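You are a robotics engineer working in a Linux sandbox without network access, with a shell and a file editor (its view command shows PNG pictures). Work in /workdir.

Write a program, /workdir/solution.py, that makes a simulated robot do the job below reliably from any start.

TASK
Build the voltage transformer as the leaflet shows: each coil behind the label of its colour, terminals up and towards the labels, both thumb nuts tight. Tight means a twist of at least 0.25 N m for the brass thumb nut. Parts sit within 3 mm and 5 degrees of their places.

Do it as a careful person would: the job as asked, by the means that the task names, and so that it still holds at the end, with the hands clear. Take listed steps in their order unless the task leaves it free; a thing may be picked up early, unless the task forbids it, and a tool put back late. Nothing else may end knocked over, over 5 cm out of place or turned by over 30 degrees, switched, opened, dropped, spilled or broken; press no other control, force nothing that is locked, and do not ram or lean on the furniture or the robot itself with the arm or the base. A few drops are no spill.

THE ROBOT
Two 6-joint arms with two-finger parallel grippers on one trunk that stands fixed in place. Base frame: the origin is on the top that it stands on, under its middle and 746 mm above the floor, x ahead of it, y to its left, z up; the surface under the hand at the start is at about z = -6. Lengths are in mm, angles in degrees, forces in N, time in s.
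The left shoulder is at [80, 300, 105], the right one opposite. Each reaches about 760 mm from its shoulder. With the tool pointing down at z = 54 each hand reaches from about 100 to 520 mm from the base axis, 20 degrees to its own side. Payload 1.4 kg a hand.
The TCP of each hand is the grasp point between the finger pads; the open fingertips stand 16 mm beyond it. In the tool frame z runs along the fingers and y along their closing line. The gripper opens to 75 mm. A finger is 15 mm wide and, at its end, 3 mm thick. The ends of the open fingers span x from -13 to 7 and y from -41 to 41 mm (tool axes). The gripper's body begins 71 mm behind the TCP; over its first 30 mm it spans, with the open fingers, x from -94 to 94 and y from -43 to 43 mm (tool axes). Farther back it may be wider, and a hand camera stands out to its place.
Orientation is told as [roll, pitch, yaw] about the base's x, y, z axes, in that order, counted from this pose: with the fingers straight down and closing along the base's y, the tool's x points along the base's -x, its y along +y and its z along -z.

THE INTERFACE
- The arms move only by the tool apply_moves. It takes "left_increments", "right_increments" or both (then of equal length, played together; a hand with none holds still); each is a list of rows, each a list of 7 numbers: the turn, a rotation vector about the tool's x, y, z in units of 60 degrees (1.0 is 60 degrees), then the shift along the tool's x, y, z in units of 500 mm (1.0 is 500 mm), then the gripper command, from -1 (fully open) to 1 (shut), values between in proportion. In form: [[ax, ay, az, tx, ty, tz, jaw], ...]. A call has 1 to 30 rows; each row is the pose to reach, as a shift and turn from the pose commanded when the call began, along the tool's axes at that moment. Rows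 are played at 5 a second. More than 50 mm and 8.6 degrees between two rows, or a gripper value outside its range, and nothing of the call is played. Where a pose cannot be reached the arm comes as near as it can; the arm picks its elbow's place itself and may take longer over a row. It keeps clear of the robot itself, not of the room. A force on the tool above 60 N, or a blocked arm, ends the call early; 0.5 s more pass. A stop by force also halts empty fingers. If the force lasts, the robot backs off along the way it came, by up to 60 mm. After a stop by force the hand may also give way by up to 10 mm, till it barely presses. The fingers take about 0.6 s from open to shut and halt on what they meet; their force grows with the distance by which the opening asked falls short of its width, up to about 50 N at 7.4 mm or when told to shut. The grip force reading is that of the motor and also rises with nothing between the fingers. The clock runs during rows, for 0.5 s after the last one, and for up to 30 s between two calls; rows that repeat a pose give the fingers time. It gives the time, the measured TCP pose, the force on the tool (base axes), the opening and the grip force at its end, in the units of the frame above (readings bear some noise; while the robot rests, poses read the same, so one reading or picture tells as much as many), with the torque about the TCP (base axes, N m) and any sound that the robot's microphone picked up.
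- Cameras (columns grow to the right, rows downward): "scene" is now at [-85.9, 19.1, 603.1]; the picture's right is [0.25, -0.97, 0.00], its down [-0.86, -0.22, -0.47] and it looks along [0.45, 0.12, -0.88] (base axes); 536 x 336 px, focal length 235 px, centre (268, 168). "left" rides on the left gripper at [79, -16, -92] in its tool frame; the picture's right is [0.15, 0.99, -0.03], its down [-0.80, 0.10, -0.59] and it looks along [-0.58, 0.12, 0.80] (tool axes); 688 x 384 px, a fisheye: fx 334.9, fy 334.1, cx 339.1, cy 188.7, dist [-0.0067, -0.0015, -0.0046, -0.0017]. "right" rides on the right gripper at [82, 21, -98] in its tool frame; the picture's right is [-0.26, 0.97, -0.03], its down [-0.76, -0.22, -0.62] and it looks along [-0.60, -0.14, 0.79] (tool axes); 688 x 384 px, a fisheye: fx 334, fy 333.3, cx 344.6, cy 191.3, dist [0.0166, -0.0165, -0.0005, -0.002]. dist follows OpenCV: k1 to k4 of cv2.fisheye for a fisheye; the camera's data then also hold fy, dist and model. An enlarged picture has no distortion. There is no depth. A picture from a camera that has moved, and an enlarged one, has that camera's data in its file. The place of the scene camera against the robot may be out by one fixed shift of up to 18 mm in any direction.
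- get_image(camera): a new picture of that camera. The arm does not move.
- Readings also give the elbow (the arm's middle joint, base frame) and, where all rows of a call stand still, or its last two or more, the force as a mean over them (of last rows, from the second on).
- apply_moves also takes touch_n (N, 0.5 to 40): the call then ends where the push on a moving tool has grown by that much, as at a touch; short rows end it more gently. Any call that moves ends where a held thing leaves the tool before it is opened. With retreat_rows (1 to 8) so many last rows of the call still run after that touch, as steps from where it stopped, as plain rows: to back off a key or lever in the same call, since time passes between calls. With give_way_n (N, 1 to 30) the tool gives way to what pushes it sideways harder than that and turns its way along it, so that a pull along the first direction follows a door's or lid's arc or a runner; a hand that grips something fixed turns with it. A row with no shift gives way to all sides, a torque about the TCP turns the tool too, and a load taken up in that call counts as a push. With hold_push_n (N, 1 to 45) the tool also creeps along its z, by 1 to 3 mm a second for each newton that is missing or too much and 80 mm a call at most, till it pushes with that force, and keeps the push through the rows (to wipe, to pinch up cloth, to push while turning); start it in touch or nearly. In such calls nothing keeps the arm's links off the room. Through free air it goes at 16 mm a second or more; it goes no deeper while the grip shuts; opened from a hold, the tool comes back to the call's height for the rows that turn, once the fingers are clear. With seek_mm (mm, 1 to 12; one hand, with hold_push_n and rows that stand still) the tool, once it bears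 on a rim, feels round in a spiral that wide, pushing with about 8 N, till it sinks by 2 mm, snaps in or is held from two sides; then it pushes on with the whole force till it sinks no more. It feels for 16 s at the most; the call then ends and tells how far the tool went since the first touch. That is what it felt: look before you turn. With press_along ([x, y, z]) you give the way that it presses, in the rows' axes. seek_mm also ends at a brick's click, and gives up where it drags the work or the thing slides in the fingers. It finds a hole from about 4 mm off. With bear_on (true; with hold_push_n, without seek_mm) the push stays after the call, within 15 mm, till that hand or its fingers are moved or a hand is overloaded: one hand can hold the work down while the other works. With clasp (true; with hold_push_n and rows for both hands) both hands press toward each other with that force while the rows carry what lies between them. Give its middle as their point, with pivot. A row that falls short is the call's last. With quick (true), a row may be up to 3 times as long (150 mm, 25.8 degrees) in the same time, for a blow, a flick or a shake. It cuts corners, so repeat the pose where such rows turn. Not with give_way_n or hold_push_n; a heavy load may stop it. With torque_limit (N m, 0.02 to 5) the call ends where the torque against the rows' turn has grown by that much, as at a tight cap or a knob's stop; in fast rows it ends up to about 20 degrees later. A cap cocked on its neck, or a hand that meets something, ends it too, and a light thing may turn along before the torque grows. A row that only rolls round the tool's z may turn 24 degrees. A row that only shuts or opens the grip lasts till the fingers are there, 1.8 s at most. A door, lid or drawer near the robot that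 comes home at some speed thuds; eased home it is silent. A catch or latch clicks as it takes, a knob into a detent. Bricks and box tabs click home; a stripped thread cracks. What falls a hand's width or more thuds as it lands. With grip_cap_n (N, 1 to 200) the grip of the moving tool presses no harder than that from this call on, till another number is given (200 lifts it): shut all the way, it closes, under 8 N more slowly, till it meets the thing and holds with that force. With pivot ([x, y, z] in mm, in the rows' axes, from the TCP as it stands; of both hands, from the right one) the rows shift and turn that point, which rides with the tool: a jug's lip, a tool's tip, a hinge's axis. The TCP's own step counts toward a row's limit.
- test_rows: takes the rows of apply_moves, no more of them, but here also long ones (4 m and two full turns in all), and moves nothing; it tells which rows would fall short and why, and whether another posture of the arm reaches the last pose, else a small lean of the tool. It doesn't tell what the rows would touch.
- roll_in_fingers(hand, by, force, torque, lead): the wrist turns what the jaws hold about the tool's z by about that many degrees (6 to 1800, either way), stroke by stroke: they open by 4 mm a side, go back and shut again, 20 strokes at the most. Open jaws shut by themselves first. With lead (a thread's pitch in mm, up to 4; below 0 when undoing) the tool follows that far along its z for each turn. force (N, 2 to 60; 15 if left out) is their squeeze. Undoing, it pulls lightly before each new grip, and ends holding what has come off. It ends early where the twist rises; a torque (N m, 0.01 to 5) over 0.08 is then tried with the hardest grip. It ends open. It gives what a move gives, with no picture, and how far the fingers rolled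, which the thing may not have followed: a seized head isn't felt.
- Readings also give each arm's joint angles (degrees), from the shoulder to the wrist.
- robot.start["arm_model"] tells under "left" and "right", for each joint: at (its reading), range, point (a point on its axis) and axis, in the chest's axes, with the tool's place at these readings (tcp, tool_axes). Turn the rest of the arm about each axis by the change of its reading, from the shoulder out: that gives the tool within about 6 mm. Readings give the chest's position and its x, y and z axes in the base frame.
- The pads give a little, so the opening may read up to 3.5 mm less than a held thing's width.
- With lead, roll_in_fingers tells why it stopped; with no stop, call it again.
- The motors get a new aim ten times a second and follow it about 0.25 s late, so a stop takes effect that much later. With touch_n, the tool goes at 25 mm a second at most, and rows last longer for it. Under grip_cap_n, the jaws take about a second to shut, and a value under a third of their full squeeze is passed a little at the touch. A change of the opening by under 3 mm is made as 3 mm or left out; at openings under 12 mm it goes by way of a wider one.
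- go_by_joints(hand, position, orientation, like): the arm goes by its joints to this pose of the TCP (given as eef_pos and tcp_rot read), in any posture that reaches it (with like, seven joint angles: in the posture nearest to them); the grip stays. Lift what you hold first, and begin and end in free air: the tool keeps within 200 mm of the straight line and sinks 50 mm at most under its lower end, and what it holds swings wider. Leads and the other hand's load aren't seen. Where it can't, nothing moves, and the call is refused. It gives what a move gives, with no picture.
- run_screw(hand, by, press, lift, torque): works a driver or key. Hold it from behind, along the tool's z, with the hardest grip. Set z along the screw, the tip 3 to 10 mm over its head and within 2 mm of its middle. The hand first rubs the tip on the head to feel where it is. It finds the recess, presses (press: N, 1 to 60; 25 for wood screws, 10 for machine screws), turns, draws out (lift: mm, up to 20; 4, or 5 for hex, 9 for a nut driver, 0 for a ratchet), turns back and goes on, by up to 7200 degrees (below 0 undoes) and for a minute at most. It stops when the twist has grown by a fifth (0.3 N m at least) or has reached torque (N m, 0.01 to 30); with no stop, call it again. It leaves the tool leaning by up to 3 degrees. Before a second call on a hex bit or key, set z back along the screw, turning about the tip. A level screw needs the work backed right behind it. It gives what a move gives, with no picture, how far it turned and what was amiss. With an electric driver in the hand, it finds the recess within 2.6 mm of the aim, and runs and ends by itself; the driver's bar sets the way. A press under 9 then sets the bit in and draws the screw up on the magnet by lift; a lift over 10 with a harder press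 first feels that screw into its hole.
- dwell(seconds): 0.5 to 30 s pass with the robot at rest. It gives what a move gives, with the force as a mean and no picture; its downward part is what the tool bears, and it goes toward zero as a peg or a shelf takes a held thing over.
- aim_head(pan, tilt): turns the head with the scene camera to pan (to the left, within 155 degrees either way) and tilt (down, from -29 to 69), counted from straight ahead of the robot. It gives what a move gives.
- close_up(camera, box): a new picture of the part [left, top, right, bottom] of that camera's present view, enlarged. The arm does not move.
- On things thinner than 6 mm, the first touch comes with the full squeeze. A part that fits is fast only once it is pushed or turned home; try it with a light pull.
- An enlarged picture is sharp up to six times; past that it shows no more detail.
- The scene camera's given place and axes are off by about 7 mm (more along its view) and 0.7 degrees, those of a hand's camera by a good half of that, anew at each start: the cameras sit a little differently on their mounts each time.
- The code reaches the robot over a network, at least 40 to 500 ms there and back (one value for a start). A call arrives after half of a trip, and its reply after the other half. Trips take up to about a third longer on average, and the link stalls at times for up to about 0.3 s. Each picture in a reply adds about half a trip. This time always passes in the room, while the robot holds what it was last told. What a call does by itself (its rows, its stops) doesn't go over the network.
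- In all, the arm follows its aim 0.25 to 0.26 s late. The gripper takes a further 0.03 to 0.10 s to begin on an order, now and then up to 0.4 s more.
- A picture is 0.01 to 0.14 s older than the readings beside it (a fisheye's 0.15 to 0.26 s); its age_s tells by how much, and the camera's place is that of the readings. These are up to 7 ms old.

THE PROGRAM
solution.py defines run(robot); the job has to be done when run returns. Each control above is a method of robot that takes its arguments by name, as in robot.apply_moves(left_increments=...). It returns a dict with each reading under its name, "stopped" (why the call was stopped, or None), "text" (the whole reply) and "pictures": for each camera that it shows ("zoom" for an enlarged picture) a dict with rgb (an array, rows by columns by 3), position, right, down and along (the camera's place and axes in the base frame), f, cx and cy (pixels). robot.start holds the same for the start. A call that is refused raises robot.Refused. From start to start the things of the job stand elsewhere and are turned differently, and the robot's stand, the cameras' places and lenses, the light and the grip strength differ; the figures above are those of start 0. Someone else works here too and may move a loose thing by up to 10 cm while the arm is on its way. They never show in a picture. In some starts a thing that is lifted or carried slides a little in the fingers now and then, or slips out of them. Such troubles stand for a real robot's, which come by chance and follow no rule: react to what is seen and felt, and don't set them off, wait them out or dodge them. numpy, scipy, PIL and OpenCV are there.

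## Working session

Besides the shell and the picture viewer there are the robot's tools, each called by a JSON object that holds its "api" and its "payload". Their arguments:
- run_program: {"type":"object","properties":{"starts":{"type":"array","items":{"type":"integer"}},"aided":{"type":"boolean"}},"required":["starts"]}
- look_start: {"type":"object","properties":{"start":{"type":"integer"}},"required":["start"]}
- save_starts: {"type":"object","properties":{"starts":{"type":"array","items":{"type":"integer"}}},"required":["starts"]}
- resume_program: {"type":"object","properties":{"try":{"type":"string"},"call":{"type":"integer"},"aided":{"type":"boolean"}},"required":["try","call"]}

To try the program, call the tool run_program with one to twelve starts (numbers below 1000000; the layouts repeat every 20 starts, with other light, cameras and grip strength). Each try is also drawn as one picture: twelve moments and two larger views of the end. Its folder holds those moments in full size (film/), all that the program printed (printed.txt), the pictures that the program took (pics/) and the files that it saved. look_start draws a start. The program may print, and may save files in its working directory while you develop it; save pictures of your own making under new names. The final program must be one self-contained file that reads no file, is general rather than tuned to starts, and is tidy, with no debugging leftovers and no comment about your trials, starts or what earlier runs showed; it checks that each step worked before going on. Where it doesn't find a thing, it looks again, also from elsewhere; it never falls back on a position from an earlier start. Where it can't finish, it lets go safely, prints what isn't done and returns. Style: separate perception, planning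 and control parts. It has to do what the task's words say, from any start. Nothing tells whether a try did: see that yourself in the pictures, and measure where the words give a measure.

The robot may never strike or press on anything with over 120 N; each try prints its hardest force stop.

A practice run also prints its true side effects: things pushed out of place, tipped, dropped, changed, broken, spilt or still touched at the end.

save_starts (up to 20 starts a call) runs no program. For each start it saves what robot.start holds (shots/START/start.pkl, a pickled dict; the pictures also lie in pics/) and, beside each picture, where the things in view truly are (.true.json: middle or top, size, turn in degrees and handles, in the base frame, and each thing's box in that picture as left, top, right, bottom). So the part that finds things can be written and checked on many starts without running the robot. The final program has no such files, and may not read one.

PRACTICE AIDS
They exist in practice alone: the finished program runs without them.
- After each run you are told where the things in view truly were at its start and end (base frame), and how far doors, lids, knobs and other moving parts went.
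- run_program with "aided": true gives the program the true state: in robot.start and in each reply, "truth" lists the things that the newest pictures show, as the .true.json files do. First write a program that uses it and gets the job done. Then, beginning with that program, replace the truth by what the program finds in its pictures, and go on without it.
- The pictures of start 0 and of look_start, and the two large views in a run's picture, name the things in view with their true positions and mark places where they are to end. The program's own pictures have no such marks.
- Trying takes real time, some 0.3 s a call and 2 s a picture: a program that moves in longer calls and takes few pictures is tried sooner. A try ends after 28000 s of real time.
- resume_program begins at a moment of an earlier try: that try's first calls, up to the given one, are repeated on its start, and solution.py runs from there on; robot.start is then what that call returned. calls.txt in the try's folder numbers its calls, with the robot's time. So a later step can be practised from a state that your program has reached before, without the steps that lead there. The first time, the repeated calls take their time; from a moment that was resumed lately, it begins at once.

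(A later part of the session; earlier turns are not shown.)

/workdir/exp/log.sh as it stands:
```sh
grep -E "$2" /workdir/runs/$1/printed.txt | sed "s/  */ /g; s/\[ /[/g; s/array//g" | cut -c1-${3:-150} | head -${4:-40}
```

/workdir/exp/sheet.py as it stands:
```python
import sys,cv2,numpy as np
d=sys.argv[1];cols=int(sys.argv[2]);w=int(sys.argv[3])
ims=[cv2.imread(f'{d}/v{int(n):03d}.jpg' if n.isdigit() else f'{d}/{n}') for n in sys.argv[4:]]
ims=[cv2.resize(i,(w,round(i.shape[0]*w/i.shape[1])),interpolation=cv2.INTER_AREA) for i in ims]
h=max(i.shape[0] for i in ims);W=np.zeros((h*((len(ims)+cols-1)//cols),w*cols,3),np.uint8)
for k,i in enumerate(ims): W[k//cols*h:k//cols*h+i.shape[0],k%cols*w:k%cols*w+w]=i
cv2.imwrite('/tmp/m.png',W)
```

{"api": "run_program", "payload": {"starts": [6013,5012,8016,13,15,12], "aided": true}}

```text
start 6013: the program ran to its end; ended at 1402 s after 965 calls; force stops 0; side effects: none; picture: runs/045_start6013/film.png
truly, at the start (base frame, mm): transformer core middle [341.0, 34.0, 72.0], turned -149.0 degrees; pressboard collar middle [276.0, 171.0, 1.0], turned -164.0 degrees; red coil middle [406.0, 237.0, 28.0], turned -120.0 degrees; pressboard collar middle [133.0, 83.0, 1.0], turned -58.0 degrees; blue coil middle [258.0, -107.0, 28.0], turned 19.0 degrees; iron yoke middle [655.0, 255.0, 10.0], turned 45.0 degrees; clamp bar middle [96.0, -100.0, 1.0], turned -50.0 degrees; brass thumb nut middle [208.0, -148.0, 3.0], turned 55.0 degrees; transformer leaflet middle [519.0, -98.0, 129.0], turned -120.0 degrees
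truly, at the end (base frame, mm): transformer core middle [339.0, 35.0, 72.0], turned -151.0 degrees; pressboard collar middle [370.0, 51.0, 40.0], turned -150.0 degrees; red coil middle [371.0, 52.0, 76.0], turned -151.0 degrees; pressboard collar middle [309.0, 18.0, 40.0], turned -150.0 degrees; blue coil middle [310.0, 17.0, 76.0], turned -151.0 degrees; iron yoke middle [340.0, 35.0, 112.0], turned -151.0 degrees; clamp bar middle [340.0, 35.0, 129.0], turned -150.0 degrees; brass thumb nut middle [309.0, 18.0, 140.0], turned -154.0 degrees; brass thumb nut middle [370.0, 52.0, 140.0], turned 58.0 degrees; transformer leaflet middle [519.0, -98.0, 129.0], turned -120.0 degrees
                                                                                                                                                                                                                                                                                                                                                                                                                                                                                                                                                                                                                                                                                                                                                                                                                                                                                                                                                                                                                                                                                                                                                                                                                                                                                                                                                                                                                                                                                                                                                                                                                                                                                                                                                                           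                                                                                                                                                                                                                                                                                                                                                                                                                                                                                                                                                                                                                                                                                                                                                                                                                       .

start 5012: the program ran to its end; ended at 1913 s after 1058 calls; force stops 0; side effects: none; picture: runs/045_start5012/film.png
truly, at the start (base frame, mm): transformer core middle [627.0, 12.0, 71.0], turned -18.0 degrees; pressboard collar middle [632.0, -183.0, 1.0], turned 112.0 degrees; red coil middle [273.0, -37.0, 27.0], turned -179.0 degrees; pressboard collar middle [147.0, -161.0, 1.0], turned 133.0 degrees; blue coil middle [458.0, -228.0, 27.0], turned 140.0 degrees; iron yoke middle [655.0, -331.0, 9.0], turned 148.0 degrees; clamp bar middle [344.0, -150.0, 1.0], turned 72.0 degrees; brass thumb nut middle [760.0, -167.0, 3.0], turned -92.0 degrees; brass thumb nut middle [91.0, 32.0, 3.0], turned -90.0 degrees; transformer leaflet middle [368.0, -410.0, 129.0], turned 169.0 degrees
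truly, at the end (base frame, mm): transformer core middle [410.0, 56.0, 71.0], turned -34.0 degrees; pressboard collar middle [440.0, 36.0, 40.0], turned 146.0 degrees; red coil middle [381.0, 76.0, 75.0], turned -35.0 degrees; pressboard collar middle [382.0, 75.0, 40.0], turned 146.0 degrees; blue coil middle [439.0, 36.0, 75.0], turned -34.0 degrees; iron yoke middle [410.0, 56.0, 111.0], turned -34.0 degrees; clamp bar middle [410.0, 55.0, 129.0], turned 146.0 degrees; brass thumb nut middle [439.0, 36.0, 140.0], turned -68.0 degrees; brass thumb nut middle [381.0, 75.0, 140.0], turned 18.0 degrees; transformer leaflet middle [368.0, -410.0, 129.0], turned 169.0 degrees
                                                                                                                                                                                                                                                                                                                                                                                                                                                                                                                                                                                                                                                                                                                                                                                                                                                                                                                                                                                                                                                                                                                                                                                                                                                                                                                                                                                                                                                                                                                                                                                                                                                                                                                                                                                   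                                                                                                                                                                                                                                                                                                                                                                                                                                                                                                                                                                                                                                                                                                                                                                                                               .

start 8016: the program ran to its end; ended at 1448 s after 837 calls; force stops 0; side effects: none; picture: runs/045_start8016/film.png
truly, at the start (base frame, mm): transformer core middle [398.0, 171.0, 65.0], turned -77.0 degrees; pressboard collar middle [253.0, 10.0, -5.0], turned 4.0 degrees; red coil middle [604.0, 186.0, 21.0], turned -30.0 degrees; pressboard collar middle [368.0, 3.0, -5.0], turned 111.0 degrees; blue coil middle [189.0, 165.0, 21.0], turned -116.0 degrees; iron yoke middle [-6.0, 158.0, 3.0], turned -30.0 degrees; clamp bar middle [448.0, -28.0, -5.0], turned -127.0 degrees; brass thumb nut middle [37.0, 75.0, -3.0], turned 6.0 degrees; brass thumb nut middle [778.0, 289.0, -3.0], turned 28.0 degrees; transformer leaflet middle [356.0, 406.0, 123.0], turned 13.0 degrees
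truly, at the end (base frame, mm): transformer core middle [398.0, 171.0, 65.0], turned -78.0 degrees; pressboard collar middle [390.0, 206.0, 34.0], turned -78.0 degrees; red coil middle [390.0, 205.0, 69.0], turned -78.0 degrees; pressboard collar middle [406.0, 137.0, 34.0], turned 102.0 degrees; blue coil middle [405.0, 137.0, 69.0], turned -78.0 degrees; iron yoke middle [398.0, 171.0, 105.0], turned -78.0 degrees; clamp bar middle [397.0, 172.0, 123.0], turned -78.0 degrees; brass thumb nut middle [391.0, 205.0, 134.0], turned 108.0 degrees; brass thumb nut middle [406.0, 137.0, 134.0], turned -9.0 degrees; transformer leaflet middle [356.0, 406.0, 123.0], turned 13.0 degrees
                                                                                                                                                                                                                                                                                                                                                                                                                                                                                                                                                                                                                                                                                                                                                                                                                                                                                                                                                                                                                                                                                                                                                                                                                                                                                                                                                                                                                                                                                                                                                                                                                                                                                                                                                                            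                                                                                                                                                                                                                                                                                                                                                                                                                                                                                                                                                                                                                                                                                                                                                                                                                      .

start 13: the program ran to its end; ended at 1660 s after 899 calls; force stops 0; side effects: none; picture: runs/045_start13/film.png
truly, at the start (base frame, mm): transformer core middle [341.0, 34.0, 72.0], turned -149.0 degrees; pressboard collar middle [276.0, 171.0, 1.0], turned -164.0 degrees; red coil middle [406.0, 237.0, 28.0], turned -120.0 degrees; pressboard collar middle [133.0, 83.0, 1.0], turned -58.0 degrees; blue coil middle [258.0, -107.0, 28.0], turned 19.0 degrees; iron yoke middle [655.0, 255.0, 10.0], turned 45.0 degrees; clamp bar middle [96.0, -100.0, 1.0], turned -50.0 degrees; brass thumb nut middle [536.0, 439.0, 3.0], turned -54.0 degrees; brass thumb nut middle [208.0, -148.0, 3.0], turned 55.0 degrees; transformer leaflet middle [519.0, -98.0, 129.0], turned -120.0 degrees
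truly, at the end (base frame, mm): transformer core middle [341.0, 34.0, 72.0], turned -149.0 degrees; pressboard collar middle [371.0, 51.0, 40.0], turned 120.0 degrees; red coil middle [371.0, 52.0, 76.0], turned -150.0 degrees; pressboard collar middle [311.0, 17.0, 40.0], turned -149.0 degrees; blue coil middle [311.0, 16.0, 76.0], turned -149.0 degrees; iron yoke middle [341.0, 34.0, 112.0], turned -150.0 degrees; clamp bar middle [342.0, 34.0, 129.0], turned -150.0 degrees; brass thumb nut middle [311.0, 16.0, 140.0], turned -156.0 degrees; brass thumb nut middle [371.0, 52.0, 140.0], turned 59.0 degrees; transformer leaflet middle [519.0, -98.0, 129.0], turned -120.0 degrees
                                                                                                                                                                                                                                                                                                                                                                                                                                                                                                                                                                                                                                                                                                                                                                                                                                                                                                                                                                                                                                                                                                                                                                                                                                                                                                                                                                                                                                                                                                                                                                                                                                                                                                                                                                            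                                                                                                                                                                                                                                                                                                                                                                                                                                                                                                                                                                                                                                                                                                                                                                                                                      .

start 15: the program ran to its end; ended at 1340 s after 758 calls; force stops 0; side effects: none; picture: runs/045_start15/film.png
truly, at the start (base frame, mm): transformer core middle [419.0, 75.0, 66.0], turned 26.0 degrees; pressboard collar middle [726.0, 298.0, -5.0], turned 19.0 degrees; red coil middle [593.0, 84.0, 22.0], turned -138.0 degrees; pressboard collar middle [268.0, 207.0, -5.0], turned 123.0 degrees; blue coil middle [269.0, -24.0, 22.0], turned -128.0 degrees; iron yoke middle [365.0, 289.0, 4.0], turned -101.0 degrees; clamp bar middle [149.0, 0.0, -5.0], turned -6.0 degrees; brass thumb nut middle [715.0, 135.0, -3.0], turned -163.0 degrees; brass thumb nut middle [193.0, -55.0, -3.0], turned -16.0 degrees; transformer leaflet middle [504.0, -132.0, 123.0], turned -164.0 degrees
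truly, at the end (base frame, mm): transformer core middle [419.0, 75.0, 66.0], turned 26.0 degrees; pressboard collar middle [388.0, 60.0, 34.0], turned -63.0 degrees; red coil middle [388.0, 61.0, 70.0], turned 25.0 degrees; pressboard collar middle [451.0, 90.0, 34.0], turned 26.0 degrees; blue coil middle [451.0, 90.0, 70.0], turned 26.0 degrees; iron yoke middle [419.0, 75.0, 106.0], turned -154.0 degrees; clamp bar middle [419.0, 75.0, 123.0], turned -153.0 degrees; brass thumb nut middle [451.0, 91.0, 134.0], turned -172.0 degrees; brass thumb nut middle [388.0, 60.0, 134.0], turned -14.0 degrees; transformer leaflet middle [504.0, -132.0, 123.0], turned -164.0 degrees
                                                                                                                                                                                                                                                                                                                                                                                                                                                                                                                                                                                                                                                                                                                                                                                                                                                                                                                                                                                                                                                                                                                                                                                                                                                                                                                                                                                                                                                                                                                                                                                                                                                                                                                                                                                  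                                                                                                                                                                                                                                                                                                                                                                                                                                                                                                                                                                                                                                                                                                                                                                                                                .

start 12: the program ran to its end; ended at 1666 s after 1053 calls; force stops 0; side effects: none; picture: runs/045_start12/film.png
truly, at the start (base frame, mm): transformer core middle [627.0, 12.0, 71.0], turned -18.0 degrees; pressboard collar middle [632.0, -183.0, 1.0], turned 112.0 degrees; red coil middle [273.0, -37.0, 27.0], turned -179.0 degrees; pressboard collar middle [147.0, -161.0, 1.0], turned 133.0 degrees; blue coil middle [458.0, -228.0, 27.0], turned 140.0 degrees; iron yoke middle [655.0, -331.0, 9.0], turned 148.0 degrees; clamp bar middle [344.0, -150.0, 1.0], turned 72.0 degrees; brass thumb nut middle [760.0, -167.0, 3.0], turned -92.0 degrees; brass thumb nut middle [91.0, 32.0, 3.0], turned -90.0 degrees; transformer leaflet middle [368.0, -410.0, 129.0], turned 169.0 degrees
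truly, at the end (base frame, mm): transformer core middle [405.0, 55.0, 71.0], turned -24.0 degrees; pressboard collar middle [438.0, 41.0, 40.0], turned 156.0 degrees; red coil middle [374.0, 69.0, 75.0], turned -24.0 degrees; pressboard collar middle [373.0, 69.0, 40.0], turned 155.0 degrees; blue coil middle [438.0, 40.0, 75.0], turned -25.0 degrees; iron yoke middle [405.0, 55.0, 111.0], turned -24.0 degrees; clamp bar middle [405.0, 55.0, 129.0], turned 157.0 degrees; brass thumb nut middle [374.0, 69.0, 140.0], turned -86.0 degrees; brass thumb nut middle [437.0, 41.0, 140.0], turned 13.0 degrees; transformer leaflet middle [368.0, -410.0, 129.0], turned 169.0 degrees
                                                                                                                                                                                                                                                                                                                                                                                                                                                                                                                                                                                                                                                                                                                                                                                                                                                                                                                                                                                                                                                                                                                                                                                                                                                                                                                                                                                                                                                                                                                                                                                                                                                                                                                                                                                   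                                                                                                                                                                                                                                                                                                                                                                                                                                                                                                                                                                                                                                                                                                                                                                                                               .
```

```bash
cd /workdir && for s in 6013 5012 8016 13 15 12; do echo "=== $s"; exp/log.sh 045_start$s "Setback|drag |tight|built|Stopped|route yoke|SLIP" 135 40; done
```

```text
=== 6013
352s drag left [729.27 268.82 18.76] [-57.57 -16.91 0. ] [-2.8 60.34 -31.96 -73.88 14.01 103.19]
Setback in fitting the yoke: the yoke isn't where it was
393s route yoke 8.5 44 [('left', ([657., 254.]), 23, 5.3, 0, 18), ('left', ([160., -20.]), 23, 2.0, 0, 18), ('right', ([160., -20.]), 3
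393s drag left [704.5 247.84 19.7 ] [-58.31 14.15 0. ] [-7.63 57.88 -31.31 -67.6 -4.16 -94.36]
Setback in fitting the yoke: the yoke isn't where it was
438s route yoke 5.0 84 [('left', ([645., 265.]), 10, 2.7, 0, -72), ('left', ([493., 260.]), 10, 0.3, 0, -72), ('left', ([493., 260.]), 
Setback in fitting the yoke: it can't be seen how the yoke sits in the fingers
467s route yoke 2.0 65 [('left', ([493., 260.]), 10, 0.1, 0, -72), ('left', ([493., 260.]), -36, 0.4, 0, 0), ('left', ([260., 200.]), -
532s route yoke 1.3 107 [('left', ([420., 241.]), 12, 0.1, 0, 0), ('left', ([160., 100.]), 12, 0.1, 0, 0), ('right', ([160., 100.]), 30
550s route yoke 1.2 53 [('left', ([160., 100.]), 12, 0.1, 0, 0), ('right', ([160., 100.]), 30, 0.3, 0, 0), ('right', ([344., 34.]), 30,
Setback in fitting the yoke: the arm has no clear path
570s route yoke 1.2 33 [('left', ([160., -20.]), 12, 0.1, 0, 0), ('right', ([160., -20.]), 30, 0.3, 0, 0), ('right', ([344., 34.]), 30,
573s SLIP yoke [319.41 197.54 234.62]
Setback in fitting the yoke: the yoke slipped out of the fingers
596s route yoke 1.3 45 [('left', ([311., 254.]), 6, 0.1, 0, 0), ('left', ([220., 140.]), 6, 0.2, 0, 0), ('right', ([220., 140.]), 30, 0
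616s route yoke 1.3 23 [('left', ([220., 140.]), 6, 0.2, 0, 0), ('right', ([220., 140.]), 30, 0.3, 0, 0), ('right', ([344., 34.]), 30, 
633s route yoke 1.1 7 [('right', ([220., 139.]), 30, 0.3, 0, 0), ('right', ([344., 34.]), 30, 0.8, 0, 0)]
650s route yoke 0.7 1 [('right', ([344., 34.]), 30, 0.7, 0, 0)]
A thumb nut is tight at about 0.48 N m.
A thumb nut is tight at about 0.52 N m.
The transformer is built.
=== 5012
69s drag left [596.75 22.05 88.28] [-55.35 23.17 0. ] [-29.86 35.1 1.99 -101.88 10.77 5.31]
103s drag left [539.02 28.7 89.73] [-53.84 26.48 0. ] [-31.68 25.15 12.05 -96.12 8.65 5.4 ]
133s drag left [484.4 43.05 92.4 ] [-52.3 29.41 0. ] [-32.41 18.66 12.15 -77.81 4.83 4.89]
164s drag left [432.53 57.2 93.32] [-49.8 33.47 0. ] [-33.79 11.18 17.86 -70.28 2.45 3.2 ]
200s drag right [680.93 -184.45 15.57] [-59.74 5.61 0. ] [8.75 56.46 -31.33 -59.38 -8.14 -101.56]
Setback in fitting the blue coil: the left camera can't see the core
Setback in fitting the blue coil: the left camera can't see the core
814s route yoke 2.9 120 [('right', ([662., -329.]), 48, 1.0, 0, 0), ('right', ([280., -20.]), 48, 0.9, 0, 0), ('left', ([280., -20.]), 
832s route yoke 1.5 113 [('right', ([280., -20.]), 47, 0.4, 0, 0), ('left', ([280., -20.]), 24, 0.2, 0, 0), ('left', ([416., 57.]), 24,
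854s route yoke 1.1 8 [('left', ([280., -17.]), 24, 0.2, 0, 0), ('left', ([416., 57.]), 24, 0.9, 0, 0)]
870s route yoke 0.8 1 [('left', ([416., 57.]), 25, 0.8, 0, 0)]
1002s drag right [778.32 -164.52 16.72] [-59.97 2.01 0. ] [9.58 74.47 -49.46 -83.56 -9.83 -95.98]
1032s drag right [773.66 -165.32 12.71] [-59.95 2.35 0. ] [9.52 75.74 -53.62 -77.66 -9.71 -96.63]
A thumb nut is tight at about 0.48 N m.
A thumb nut is tight at about 0.51 N m.
The transformer is built.
=== 8016
367s route yoke 6.5 792 [('right', ([-6., 161.]), 34, 2.9, 0, 18), ('right', ([320., 0.]), 34, 2.2, 0, 18), ('left', ([320., 0.]), 30, 
Setback in fitting the yoke: it can't be seen how the yoke sits in the fingers
398s route yoke 3.3 108 [('right', ([320., 0.]), 34, 1.9, 0, 18), ('left', ([320., 0.]), 30, 0.3, 0, 0), ('left', ([399., 171.]), 30, 1
417s route yoke 1.4 7 [('left', ([320., 0.]), 30, 0.3, 0, 0), ('left', ([396., 170.]), 30, 1.1, 0, 0)]
435s route yoke 1.0 1 [('left', ([395., 171.]), 30, 1.0, 0, 0)]
596s drag left [788.2 286.17 11.77] [-58.23 14.45 0. ] [-1.99 75.56 -49.96 -83.77 -10.03 -96.31]
624s drag left [744.57 309.52 7.9 ] [-54.01 -26.13 0. ] [-1.07 62.94 -26.91 -88.88 22.61 105.18]
654s drag left [685.44 282.83 11.38] [-58.47 -13.48 0. ] [-9.62 56.04 -18.88 -84.68 17.6 -75.4 ]
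A thumb nut is tight at about 0.53 N m.
Setback in fitting the thumb nut: the arm has no clear path
A thumb nut is tight at about 0.49 N m.
The transformer is built.
=== 13
Setback in fitting the collar: the collar isn't where it was
355s SLIP blue coil [262.87 -111.23 49.23]
Setback in fitting the blue coil: the blue coil slipped out of the fingers
511s route yoke 7.1 43 [('left', ([660., 253.]), 34, 3.8, 0, 18), ('left', ([160., -20.]), 34, 2.2, 0, 18), ('right', ([160., -20.]), 3
512s drag left [730.82 266.06 20.24] [-57.68 -16.51 0. ] [-2.73 60.43 -32.11 -73.84 13.68 102.86]
Setback in fitting the yoke: the yoke isn't where it was
559s route yoke 7.4 45 [('left', ([652., 251.]), 23, 4.3, 0, 18), ('left', ([160., -20.]), 23, 2.0, 0, 18), ('right', ([160., -20.]), 3
560s drag left [701.43 248.68 21.24] [-59.42 8.34 0. ] [-8.54 57.61 -30.79 -67.93 0.18 -89.45]
586s route yoke 5.9 50 [('left', ([629., 257.]), 23, 2.8, 0, 18), ('left', ([160., -20.]), 23, 2.0, 0, 18), ('right', ([160., -20.]), 3
Setback in fitting the yoke: it can't be seen how the yoke sits in the fingers
626s route yoke 3.0 37 [('left', ([160., -20.]), 23, 1.9, 0, 18), ('right', ([160., -20.]), 30, 0.3, 0, 0), ('right', ([343., 33.]), 30
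655s route yoke 1.1 7 [('right', ([153., -15.]), 30, 0.3, 0, 0), ('right', ([344., 33.]), 30, 0.9, 0, 0)]
674s route yoke 0.7 1 [('right', ([344., 33.]), 30, 0.7, 0, 0)]
A thumb nut is tight at about 0.54 N m.
A thumb nut is tight at about 0.51 N m.
The transformer is built.
=== 15
Setback in fitting the red coil: the red coil isn't where it was
419s route yoke 1.7 13 [('left', ([359., 296.]), 30, 0.3, 0, 0), ('left', ([415., 83.]), 30, 1.4, 0, 0)]
435s route yoke 1.3 1 [('left', ([415., 83.]), 30, 1.3, 0, 0)]
560s drag left [734.73 143.51 9.58] [-60. 0.48 0. ] [-11.79 65.42 -34.98 -83.14 8.85 96.87]
A thumb nut is tight at about 0.49 N m.
A thumb nut is tight at about 0.47 N m.
The transformer is built.
=== 12
65s drag left [590.77 30.37 88.38] [-55.71 22.27 0. ] [-29.4 34.57 2.71 -102.09 10.77 5.07]
Setback in fitting the collar: the core isn't where it was
79s drag right [592.06 27.8 88.33] [-53.19 -27.77 0. ] [21.49 52.43 -30.56 -76.14 45.39 26.17]
110s drag right [546.39 -0.69 88.07] [-53.57 -27.02 0. ] [20.43 38.97 -7.21 -85.93 45.74 26.57]
141s drag left [499.31 -26.58 90.4 ] [-46.77 37.58 0. ] [-40.46 29.37 0.56 -81.27 16.84 13.1 ]
172s drag left [454.76 6. 91.53] [-46.25 38.23 0. ] [-39.91 20.51 9.37 -75.5 13.75 13.27]
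203s drag left [411.46 41.57 92.35] [-46.11 38.39 0. ] [-38.99 12.02 16.82 -68.81 11.09 13.11]
238s drag right [674.75 -175.83 14.64] [-59.84 4.33 0. ] [9.19 56.86 -32.27 -59.14 -7.65 -100.99]
Setback in fitting the collar: the collar isn't where it was
669s route yoke 5.6 150 [('right', ([656., -322.]), 48, 3.1, 0, 0), ('right', ([200., 20.]), 48, 1.4, 0, 0), ('left', ([200., 20.]), 24
689s route yoke 3.4 210 [('right', ([200., 20.]), 49, 2.3, 0, 0), ('left', ([200., 20.]), 24, 0.2, 0, 0), ('left', ([403., 61.]), 24, 0
711s route yoke 1.1 8 [('left', ([199., 20.]), 24, 0.2, 0, 0), ('left', ([403., 61.]), 24, 0.9, 0, 0)]
727s route yoke 0.8 1 [('left', ([403., 61.]), 24, 0.8, 0, 0)]
A thumb nut is tight at about 0.50 N m.
1420s drag right [770.73 -156.6 16.1 ] [-59.99 1.03 0. ] [9.76 74.58 -49.57 -83.62 -9.25 -95.56]
1447s drag right [754.9 -162.46 14.4 ] [-58.38 13.85 0. ] [12.46 70.87 -44.83 -79.29 -21.32 -104.93]
1475s drag right [738.48 -154.59 12.18] [-59.59 6.96 0. ] [11.83 65.71 -33.7 -86.7 -15.35 -100.48]
A thumb nut is tight at about 0.49 N m.
The transformer is built.
```

```bash
cd /workdir && exp/log.sh 045_start5012 "route blue|Setback" 260; echo; awk '/393s drag/,/596s route/' runs/045_start6013/printed.txt | grep -E "dragging|width|route|inspect|Setback|lies|SLIP" | sed "s/  */ /g; s/\[ /[/g; s/array//g" | cut -c1-230; python3 exp/sheet.py runs/045_start6013 3 500 195 196 197 204 206 208 2>&1 | tail -1
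```

```text
424s route blue coil 1.3 41 [('right', ([464., -227.]), 18, 0.2, 0, 0), ('right', ([180., 0.]), 18, 0.1, 0, 0), ('left', ([180., 0.]), 36, 0.3, 0, 0), ('left', ([444., 37.]), 36, 0.6, 0, 0)]
442s route blue coil 1.1 28 [('right', ([180., 0.]), 18, 0.1, 0, 0), ('left', ([180., 0.]), 36, 0.3, 0, 0), ('left', ([444., 37.]), 36, 0.6, 0, 0)]
467s route blue coil 1.0 3 [('left', ([179., -1.]), 36, 0.3, 0, 0), ('left', ([445., 37.]), 36, 0.6, 0, 0)]
485s route blue coil 0.4 1 [('left', ([444., 37.]), 36, 0.4, 0, 0)]
Setback in fitting the blue coil: the left camera can't see the core
522s route blue coil 4.9 1 [('left', ([444., 37.]), 36, 4.9, 0, 0)]
Setback in fitting the blue coil: the left camera can't see the core
556s route blue coil 2.5 31 [('left', ([200., 120.]), 36, 0.1, 0, 0), ('right', ([200., 120.]), 36, 0.3, 0, 0), ('right', ([444., 37.]), 36, 2.1, 0, 0)]
578s route blue coil 2.4 3 [('right', ([200., 121.]), 36, 0.3, 0, 0), ('right', ([444., 37.]), 36, 2.1, 0, 0)]
600s route blue coil 1.5 1 [('right', ([445., 37.]), 36, 1.5, 0, 0)]

401s dragging [-0.72 0.34 0.7 ] [12.4, -2.1, -0.7]
403s dragging [-3.33 0.92 -2.31] [11.5, -1.7, -1.6]
404s dragging [-7.29 3.31 -5.8 ] [1.7, -0.7, -1.8]
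406s dragging [-9.54 2.58 -11.3 ] [14.0, -2.6, 0.9]
408s dragging [-11.89 0.18 -14.98] [12.0, -1.5, 3.3]
409s dragging [-11.15 -3.54 -16.16] [2.8, 0.0, 6.7]
Setback in fitting the yoke: the yoke isn't where it was
428s lies yoke True 1.487948894606261 3.8027122750852604 [0.01 1. -0.02]
435s lies yoke True 0.9923523363607762 -0.8073610060616687 [0. 1. -0.02]
438s route yoke 5.0 84 [('left', ([645., 265.]), 10, 2.7, 0, -72), ('left', ([493., 260.]), 10, 0.3, 0, -72), ('left', ([493., 260.]), -36, 0.4, 0, 0), ('left', ([260., 200.]), -36, 0.3, 0, 0), ('right', ([260., 200.]), 30, 0.3, 0
450s width 31.5 54.1
 [222] inspect yoke left sup 0.63 n 79 col 0.97 d [0.36 -0.22 -1.22 -1.3 -2.62 -0.96]
 [223] inspect yoke left sup 0.68 n 79 col 0.98 d [4.69 -0.19 -1.14 -2.56 -1.15 -1.58]
Setback in fitting the yoke: it can't be seen how the yoke sits in the fingers
467s route yoke 2.0 65 [('left', ([493., 260.]), 10, 0.1, 0, -72), ('left', ([493., 260.]), -36, 0.4, 0, 0), ('left', ([260., 200.]), -36, 0.3, 0, 0), ('right', ([260., 200.]), 30, 0.3, 0, 0), ('right', ([344., 34.]), 30, 0.8, 0, 
 [229] inspect yoke left sup 0.62 n 82 col 0.38 d [0.6 -0.37 -1.43 -0.34 -3.81 -0.99]
531s lies yoke True 0.3766781140456056 -0.6267022280902586 [0. -0.01 1. ]
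532s route yoke 1.3 107 [('left', ([420., 241.]), 12, 0.1, 0, 0), ('left', ([160., 100.]), 12, 0.1, 0, 0), ('right', ([160., 100.]), 30, 0.3, 0, 0), ('right', ([344., 34.]), 30, 0.8, 0, 0)]
544s width 27.8 54.2
 [246] inspect yoke left sup 0.99 n 111 col 0.92 d [-0.2 -0.03 -0.08 -0.24 -0.1 0.46]
550s route yoke 1.2 53 [('left', ([160., 100.]), 12, 0.1, 0, 0), ('right', ([160., 100.]), 30, 0.3, 0, 0), ('right', ([344., 34.]), 30, 0.8, 0, 0)]
Setback in fitting the yoke: the arm has no clear path
570s route yoke 1.2 33 [('left', ([160., -20.]), 12, 0.1, 0, 0), ('right', ([160., -20.]), 30, 0.3, 0, 0), ('right', ([344., 34.]), 30, 0.8, 0, 0)]
573s SLIP yoke [319.41 197.54 234.62]
Setback in fitting the yoke: the yoke slipped out of the fingers
587s lies yoke True 0.4334042134218432 -1.7145805641843168 [-0. -0.01 1. ]
595s lies yoke True 1.303013030115954 -2.4867219098970654 [-0.02 -0.01 1. ]
596s route yoke 1.3 45 [('left', ([311., 254.]), 6, 0.1, 0, 0), ('left', ([220., 140.]), 6, 0.2, 0, 0), ('right', ([220., 140.]), 30, 0.3, 0, 0), ('right', ([344., 34.]), 30, 0.8, 0, 0)]
```

View /tmp/m.png

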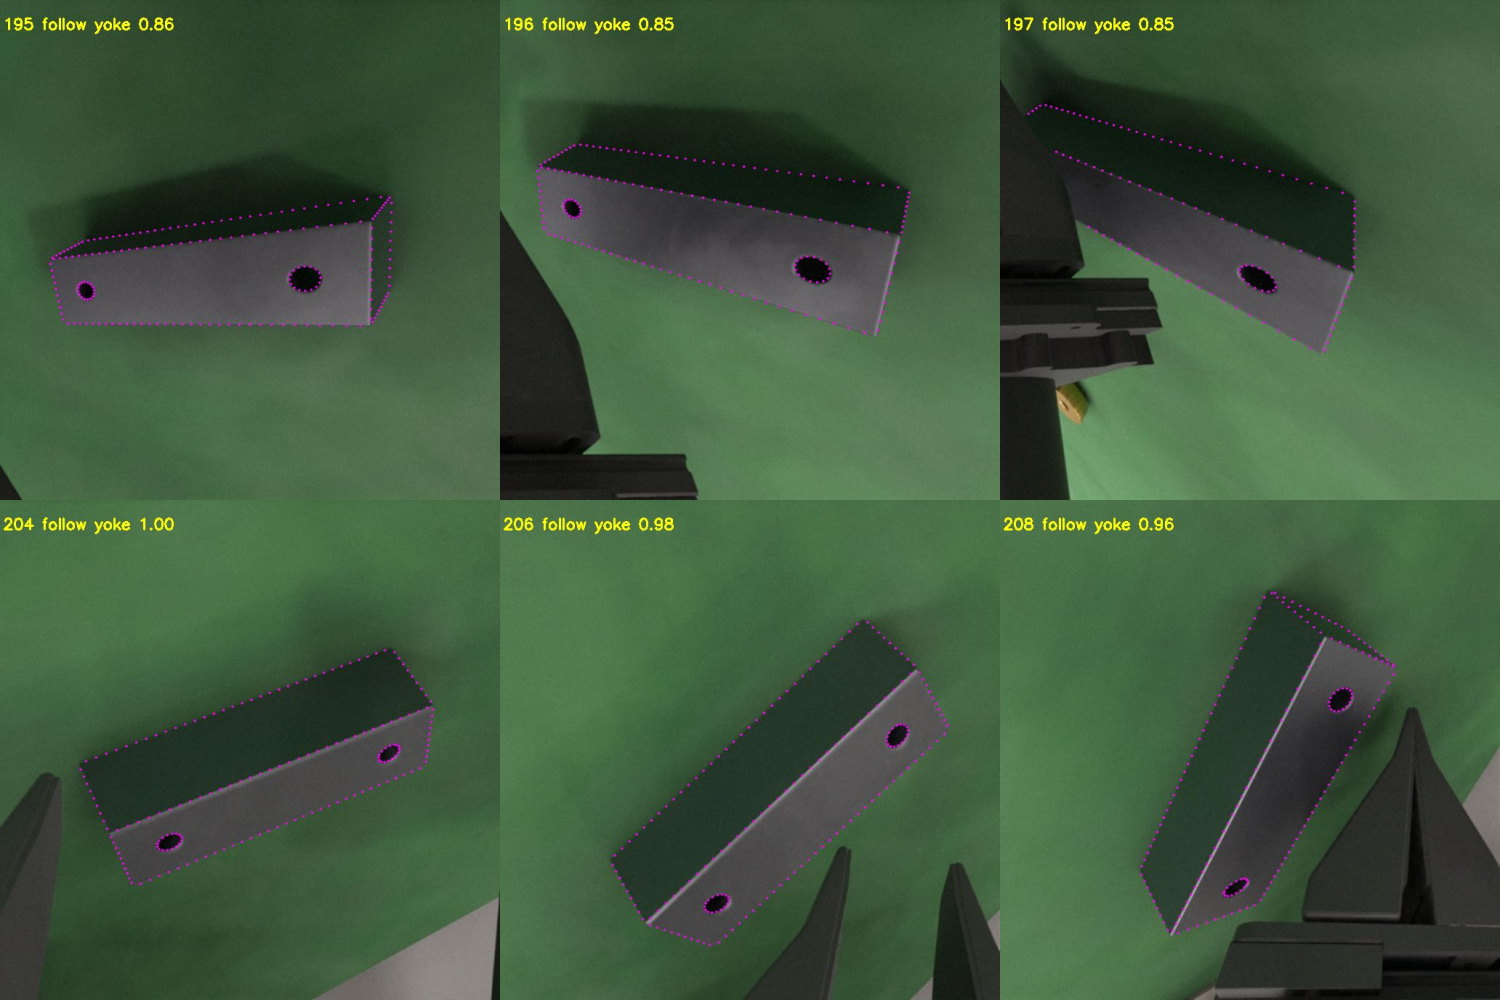

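```bash
cd /workdir && sed -n '/^class Tracker/,/def unhidden/p' src/d_vision.py; sed -n '/^class World/,/def take/p' src/e_world.py; grep -n "lenses" src/*.py | cut -c1-140; cat exp/offline_route.py
```

```text
class Tracker:
    """Fits one shape to one view without distortion, in which screens may hide it."""

    def __init__(self, view, shape, screens=()):
        self.view, self.shape, self.screens = view, shape, screens

    def unhidden(self, points):
class World:
    """All that is known, in a frame near the base frame in which the table is level."""

    def __init__(self, start):
        self.belief = Belief()
        self.belief.reset("table", [8.0], -5.0)
        self.belief.reset("head", (0.6, 0.6, 0.6, 5, 5, 9))
        self.belief.reset("mast", (7, 7, 7))
        self.told_head = camera_pose(start["pictures"]["scene"])
        self.arms = {side: ArmState(side, self.belief, start) for side in SIDES}
        self.things = [Thing(kind) for kind in (LEAFLET, CORE, RED_COIL, BLUE_COIL, COLLAR, COLLAR,
                                                NUT, NUT, BAR, YOKE)]
        self.leaflet, self.core = self.things[:2]
        self.red_side = 0  # below zero: the red label is at the core's -x end
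        self.table_outline = np.array([arm_root(side)[:2] + (x, 0) for side in SIDES for x in both(40)])
        self.walls = []  # each as (direction, distance)

    def take(self, reading):
src/f_eyes.py:89:        self.lenses = {name: View(picture) for name, picture in robot.start["pictures"].items()}
src/f_eyes.py:115:        lens = self.lenses[camera]
src/f_eyes.py:181:        tracker = Tracker(self.lenses[camera], thing.shape, self.screens(camera, thing))
src/f_eyes.py:339:        tracker = Tracker(self.lenses["scene"], None, self.screens("scene"))
exec(open('/workdir/exp/fakeworld.py').read())
def trace(tag,name,cost,n,r): o.append('%s %.1f'%(name[:3]+name[-2:],cost)+''.join(' %s%d%s'%(a[0][0].upper(),a[2],'/%d'%a[5] if a[5] else '') for a in r[::2])+(' drop%d'%r[-1][4] if r[-1][4] else ''))
for s in sys.argv[1:]:
    w=fake_world(s);o=[];t=time.time()
    for side,a in w.arms.items():
        tool=a.tool
        if a.palm.gap(tool, LEAFLET.shape.body, w.pose(w.leaflet), 50) < 50:
            along = w.pose(w.leaflet)[:3, 0]
            a.motors=a.motors_for(a.joints_for(shift(*110 * along * np.sign(along @ (arm_root(side) - tool[:3, 3]))) @ tool))
        F=folded_posture(w,side)
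        if F is not FOLDED[0]: o.append('fold %s %s'%(side,F[:2]))
        if Pathfinder(w,side,F,75).path([]) is None: o.append('NOFOLD'+side)
        a.motors=F
    while distance_from_arms(w.pose(w.core))>CORE_REACH:
        d=next(plan_drags(w,w.core,[]));o.append('HAUL %s %s %s'%(d[0],w.arms[d[0]].joints_for(d[1]).round().astype(int),d[2].round()));w.lay(w.core,shift(*d[2])@w.pose(w.core),1.)
    for step in STEPS:
      for kind,x,z in sorted(step,key=lambda i:-min(norm(carry(w.pose(w.core),(i[1],0,0))-arm_root(sd)) for sd in SIDES)):
        p=next((p for p in w.things if p.kind is kind),None)
        if p is None: continue
        seat=shift(x,0,z)
        for k in range(4):
            r=Router(w,p,seat,[]).next_hold(lambda h:True)
            if r: break
            d=next(plan_drags(w,p,[]),None)
            if d is None: o.append('NONE '+kind.name);break
            o.append('DRAG %s %s'%(d[0],w.arms[d[0]].joints_for(d[1]).round().astype(int)));w.lay(p,shift(*d[2]*.9)@w.pose(p),1.)
        w.put(p,'core',w.pose(w.core)@seat)
        if kind is NUT:
            k=plan_stroke(w,p,seat,[]);o.append('NOSTROKE' if k is None else 'st %s%d %d'%(k[0][0],angle_between(k[1][:3,0],Z)-89.5,2*k[2]))
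        w.fasten(p,seat)
    print(s,'%.0fs'%(time.time()-t),re.sub(' +',' ','|'.join(o)),flush=True)
```

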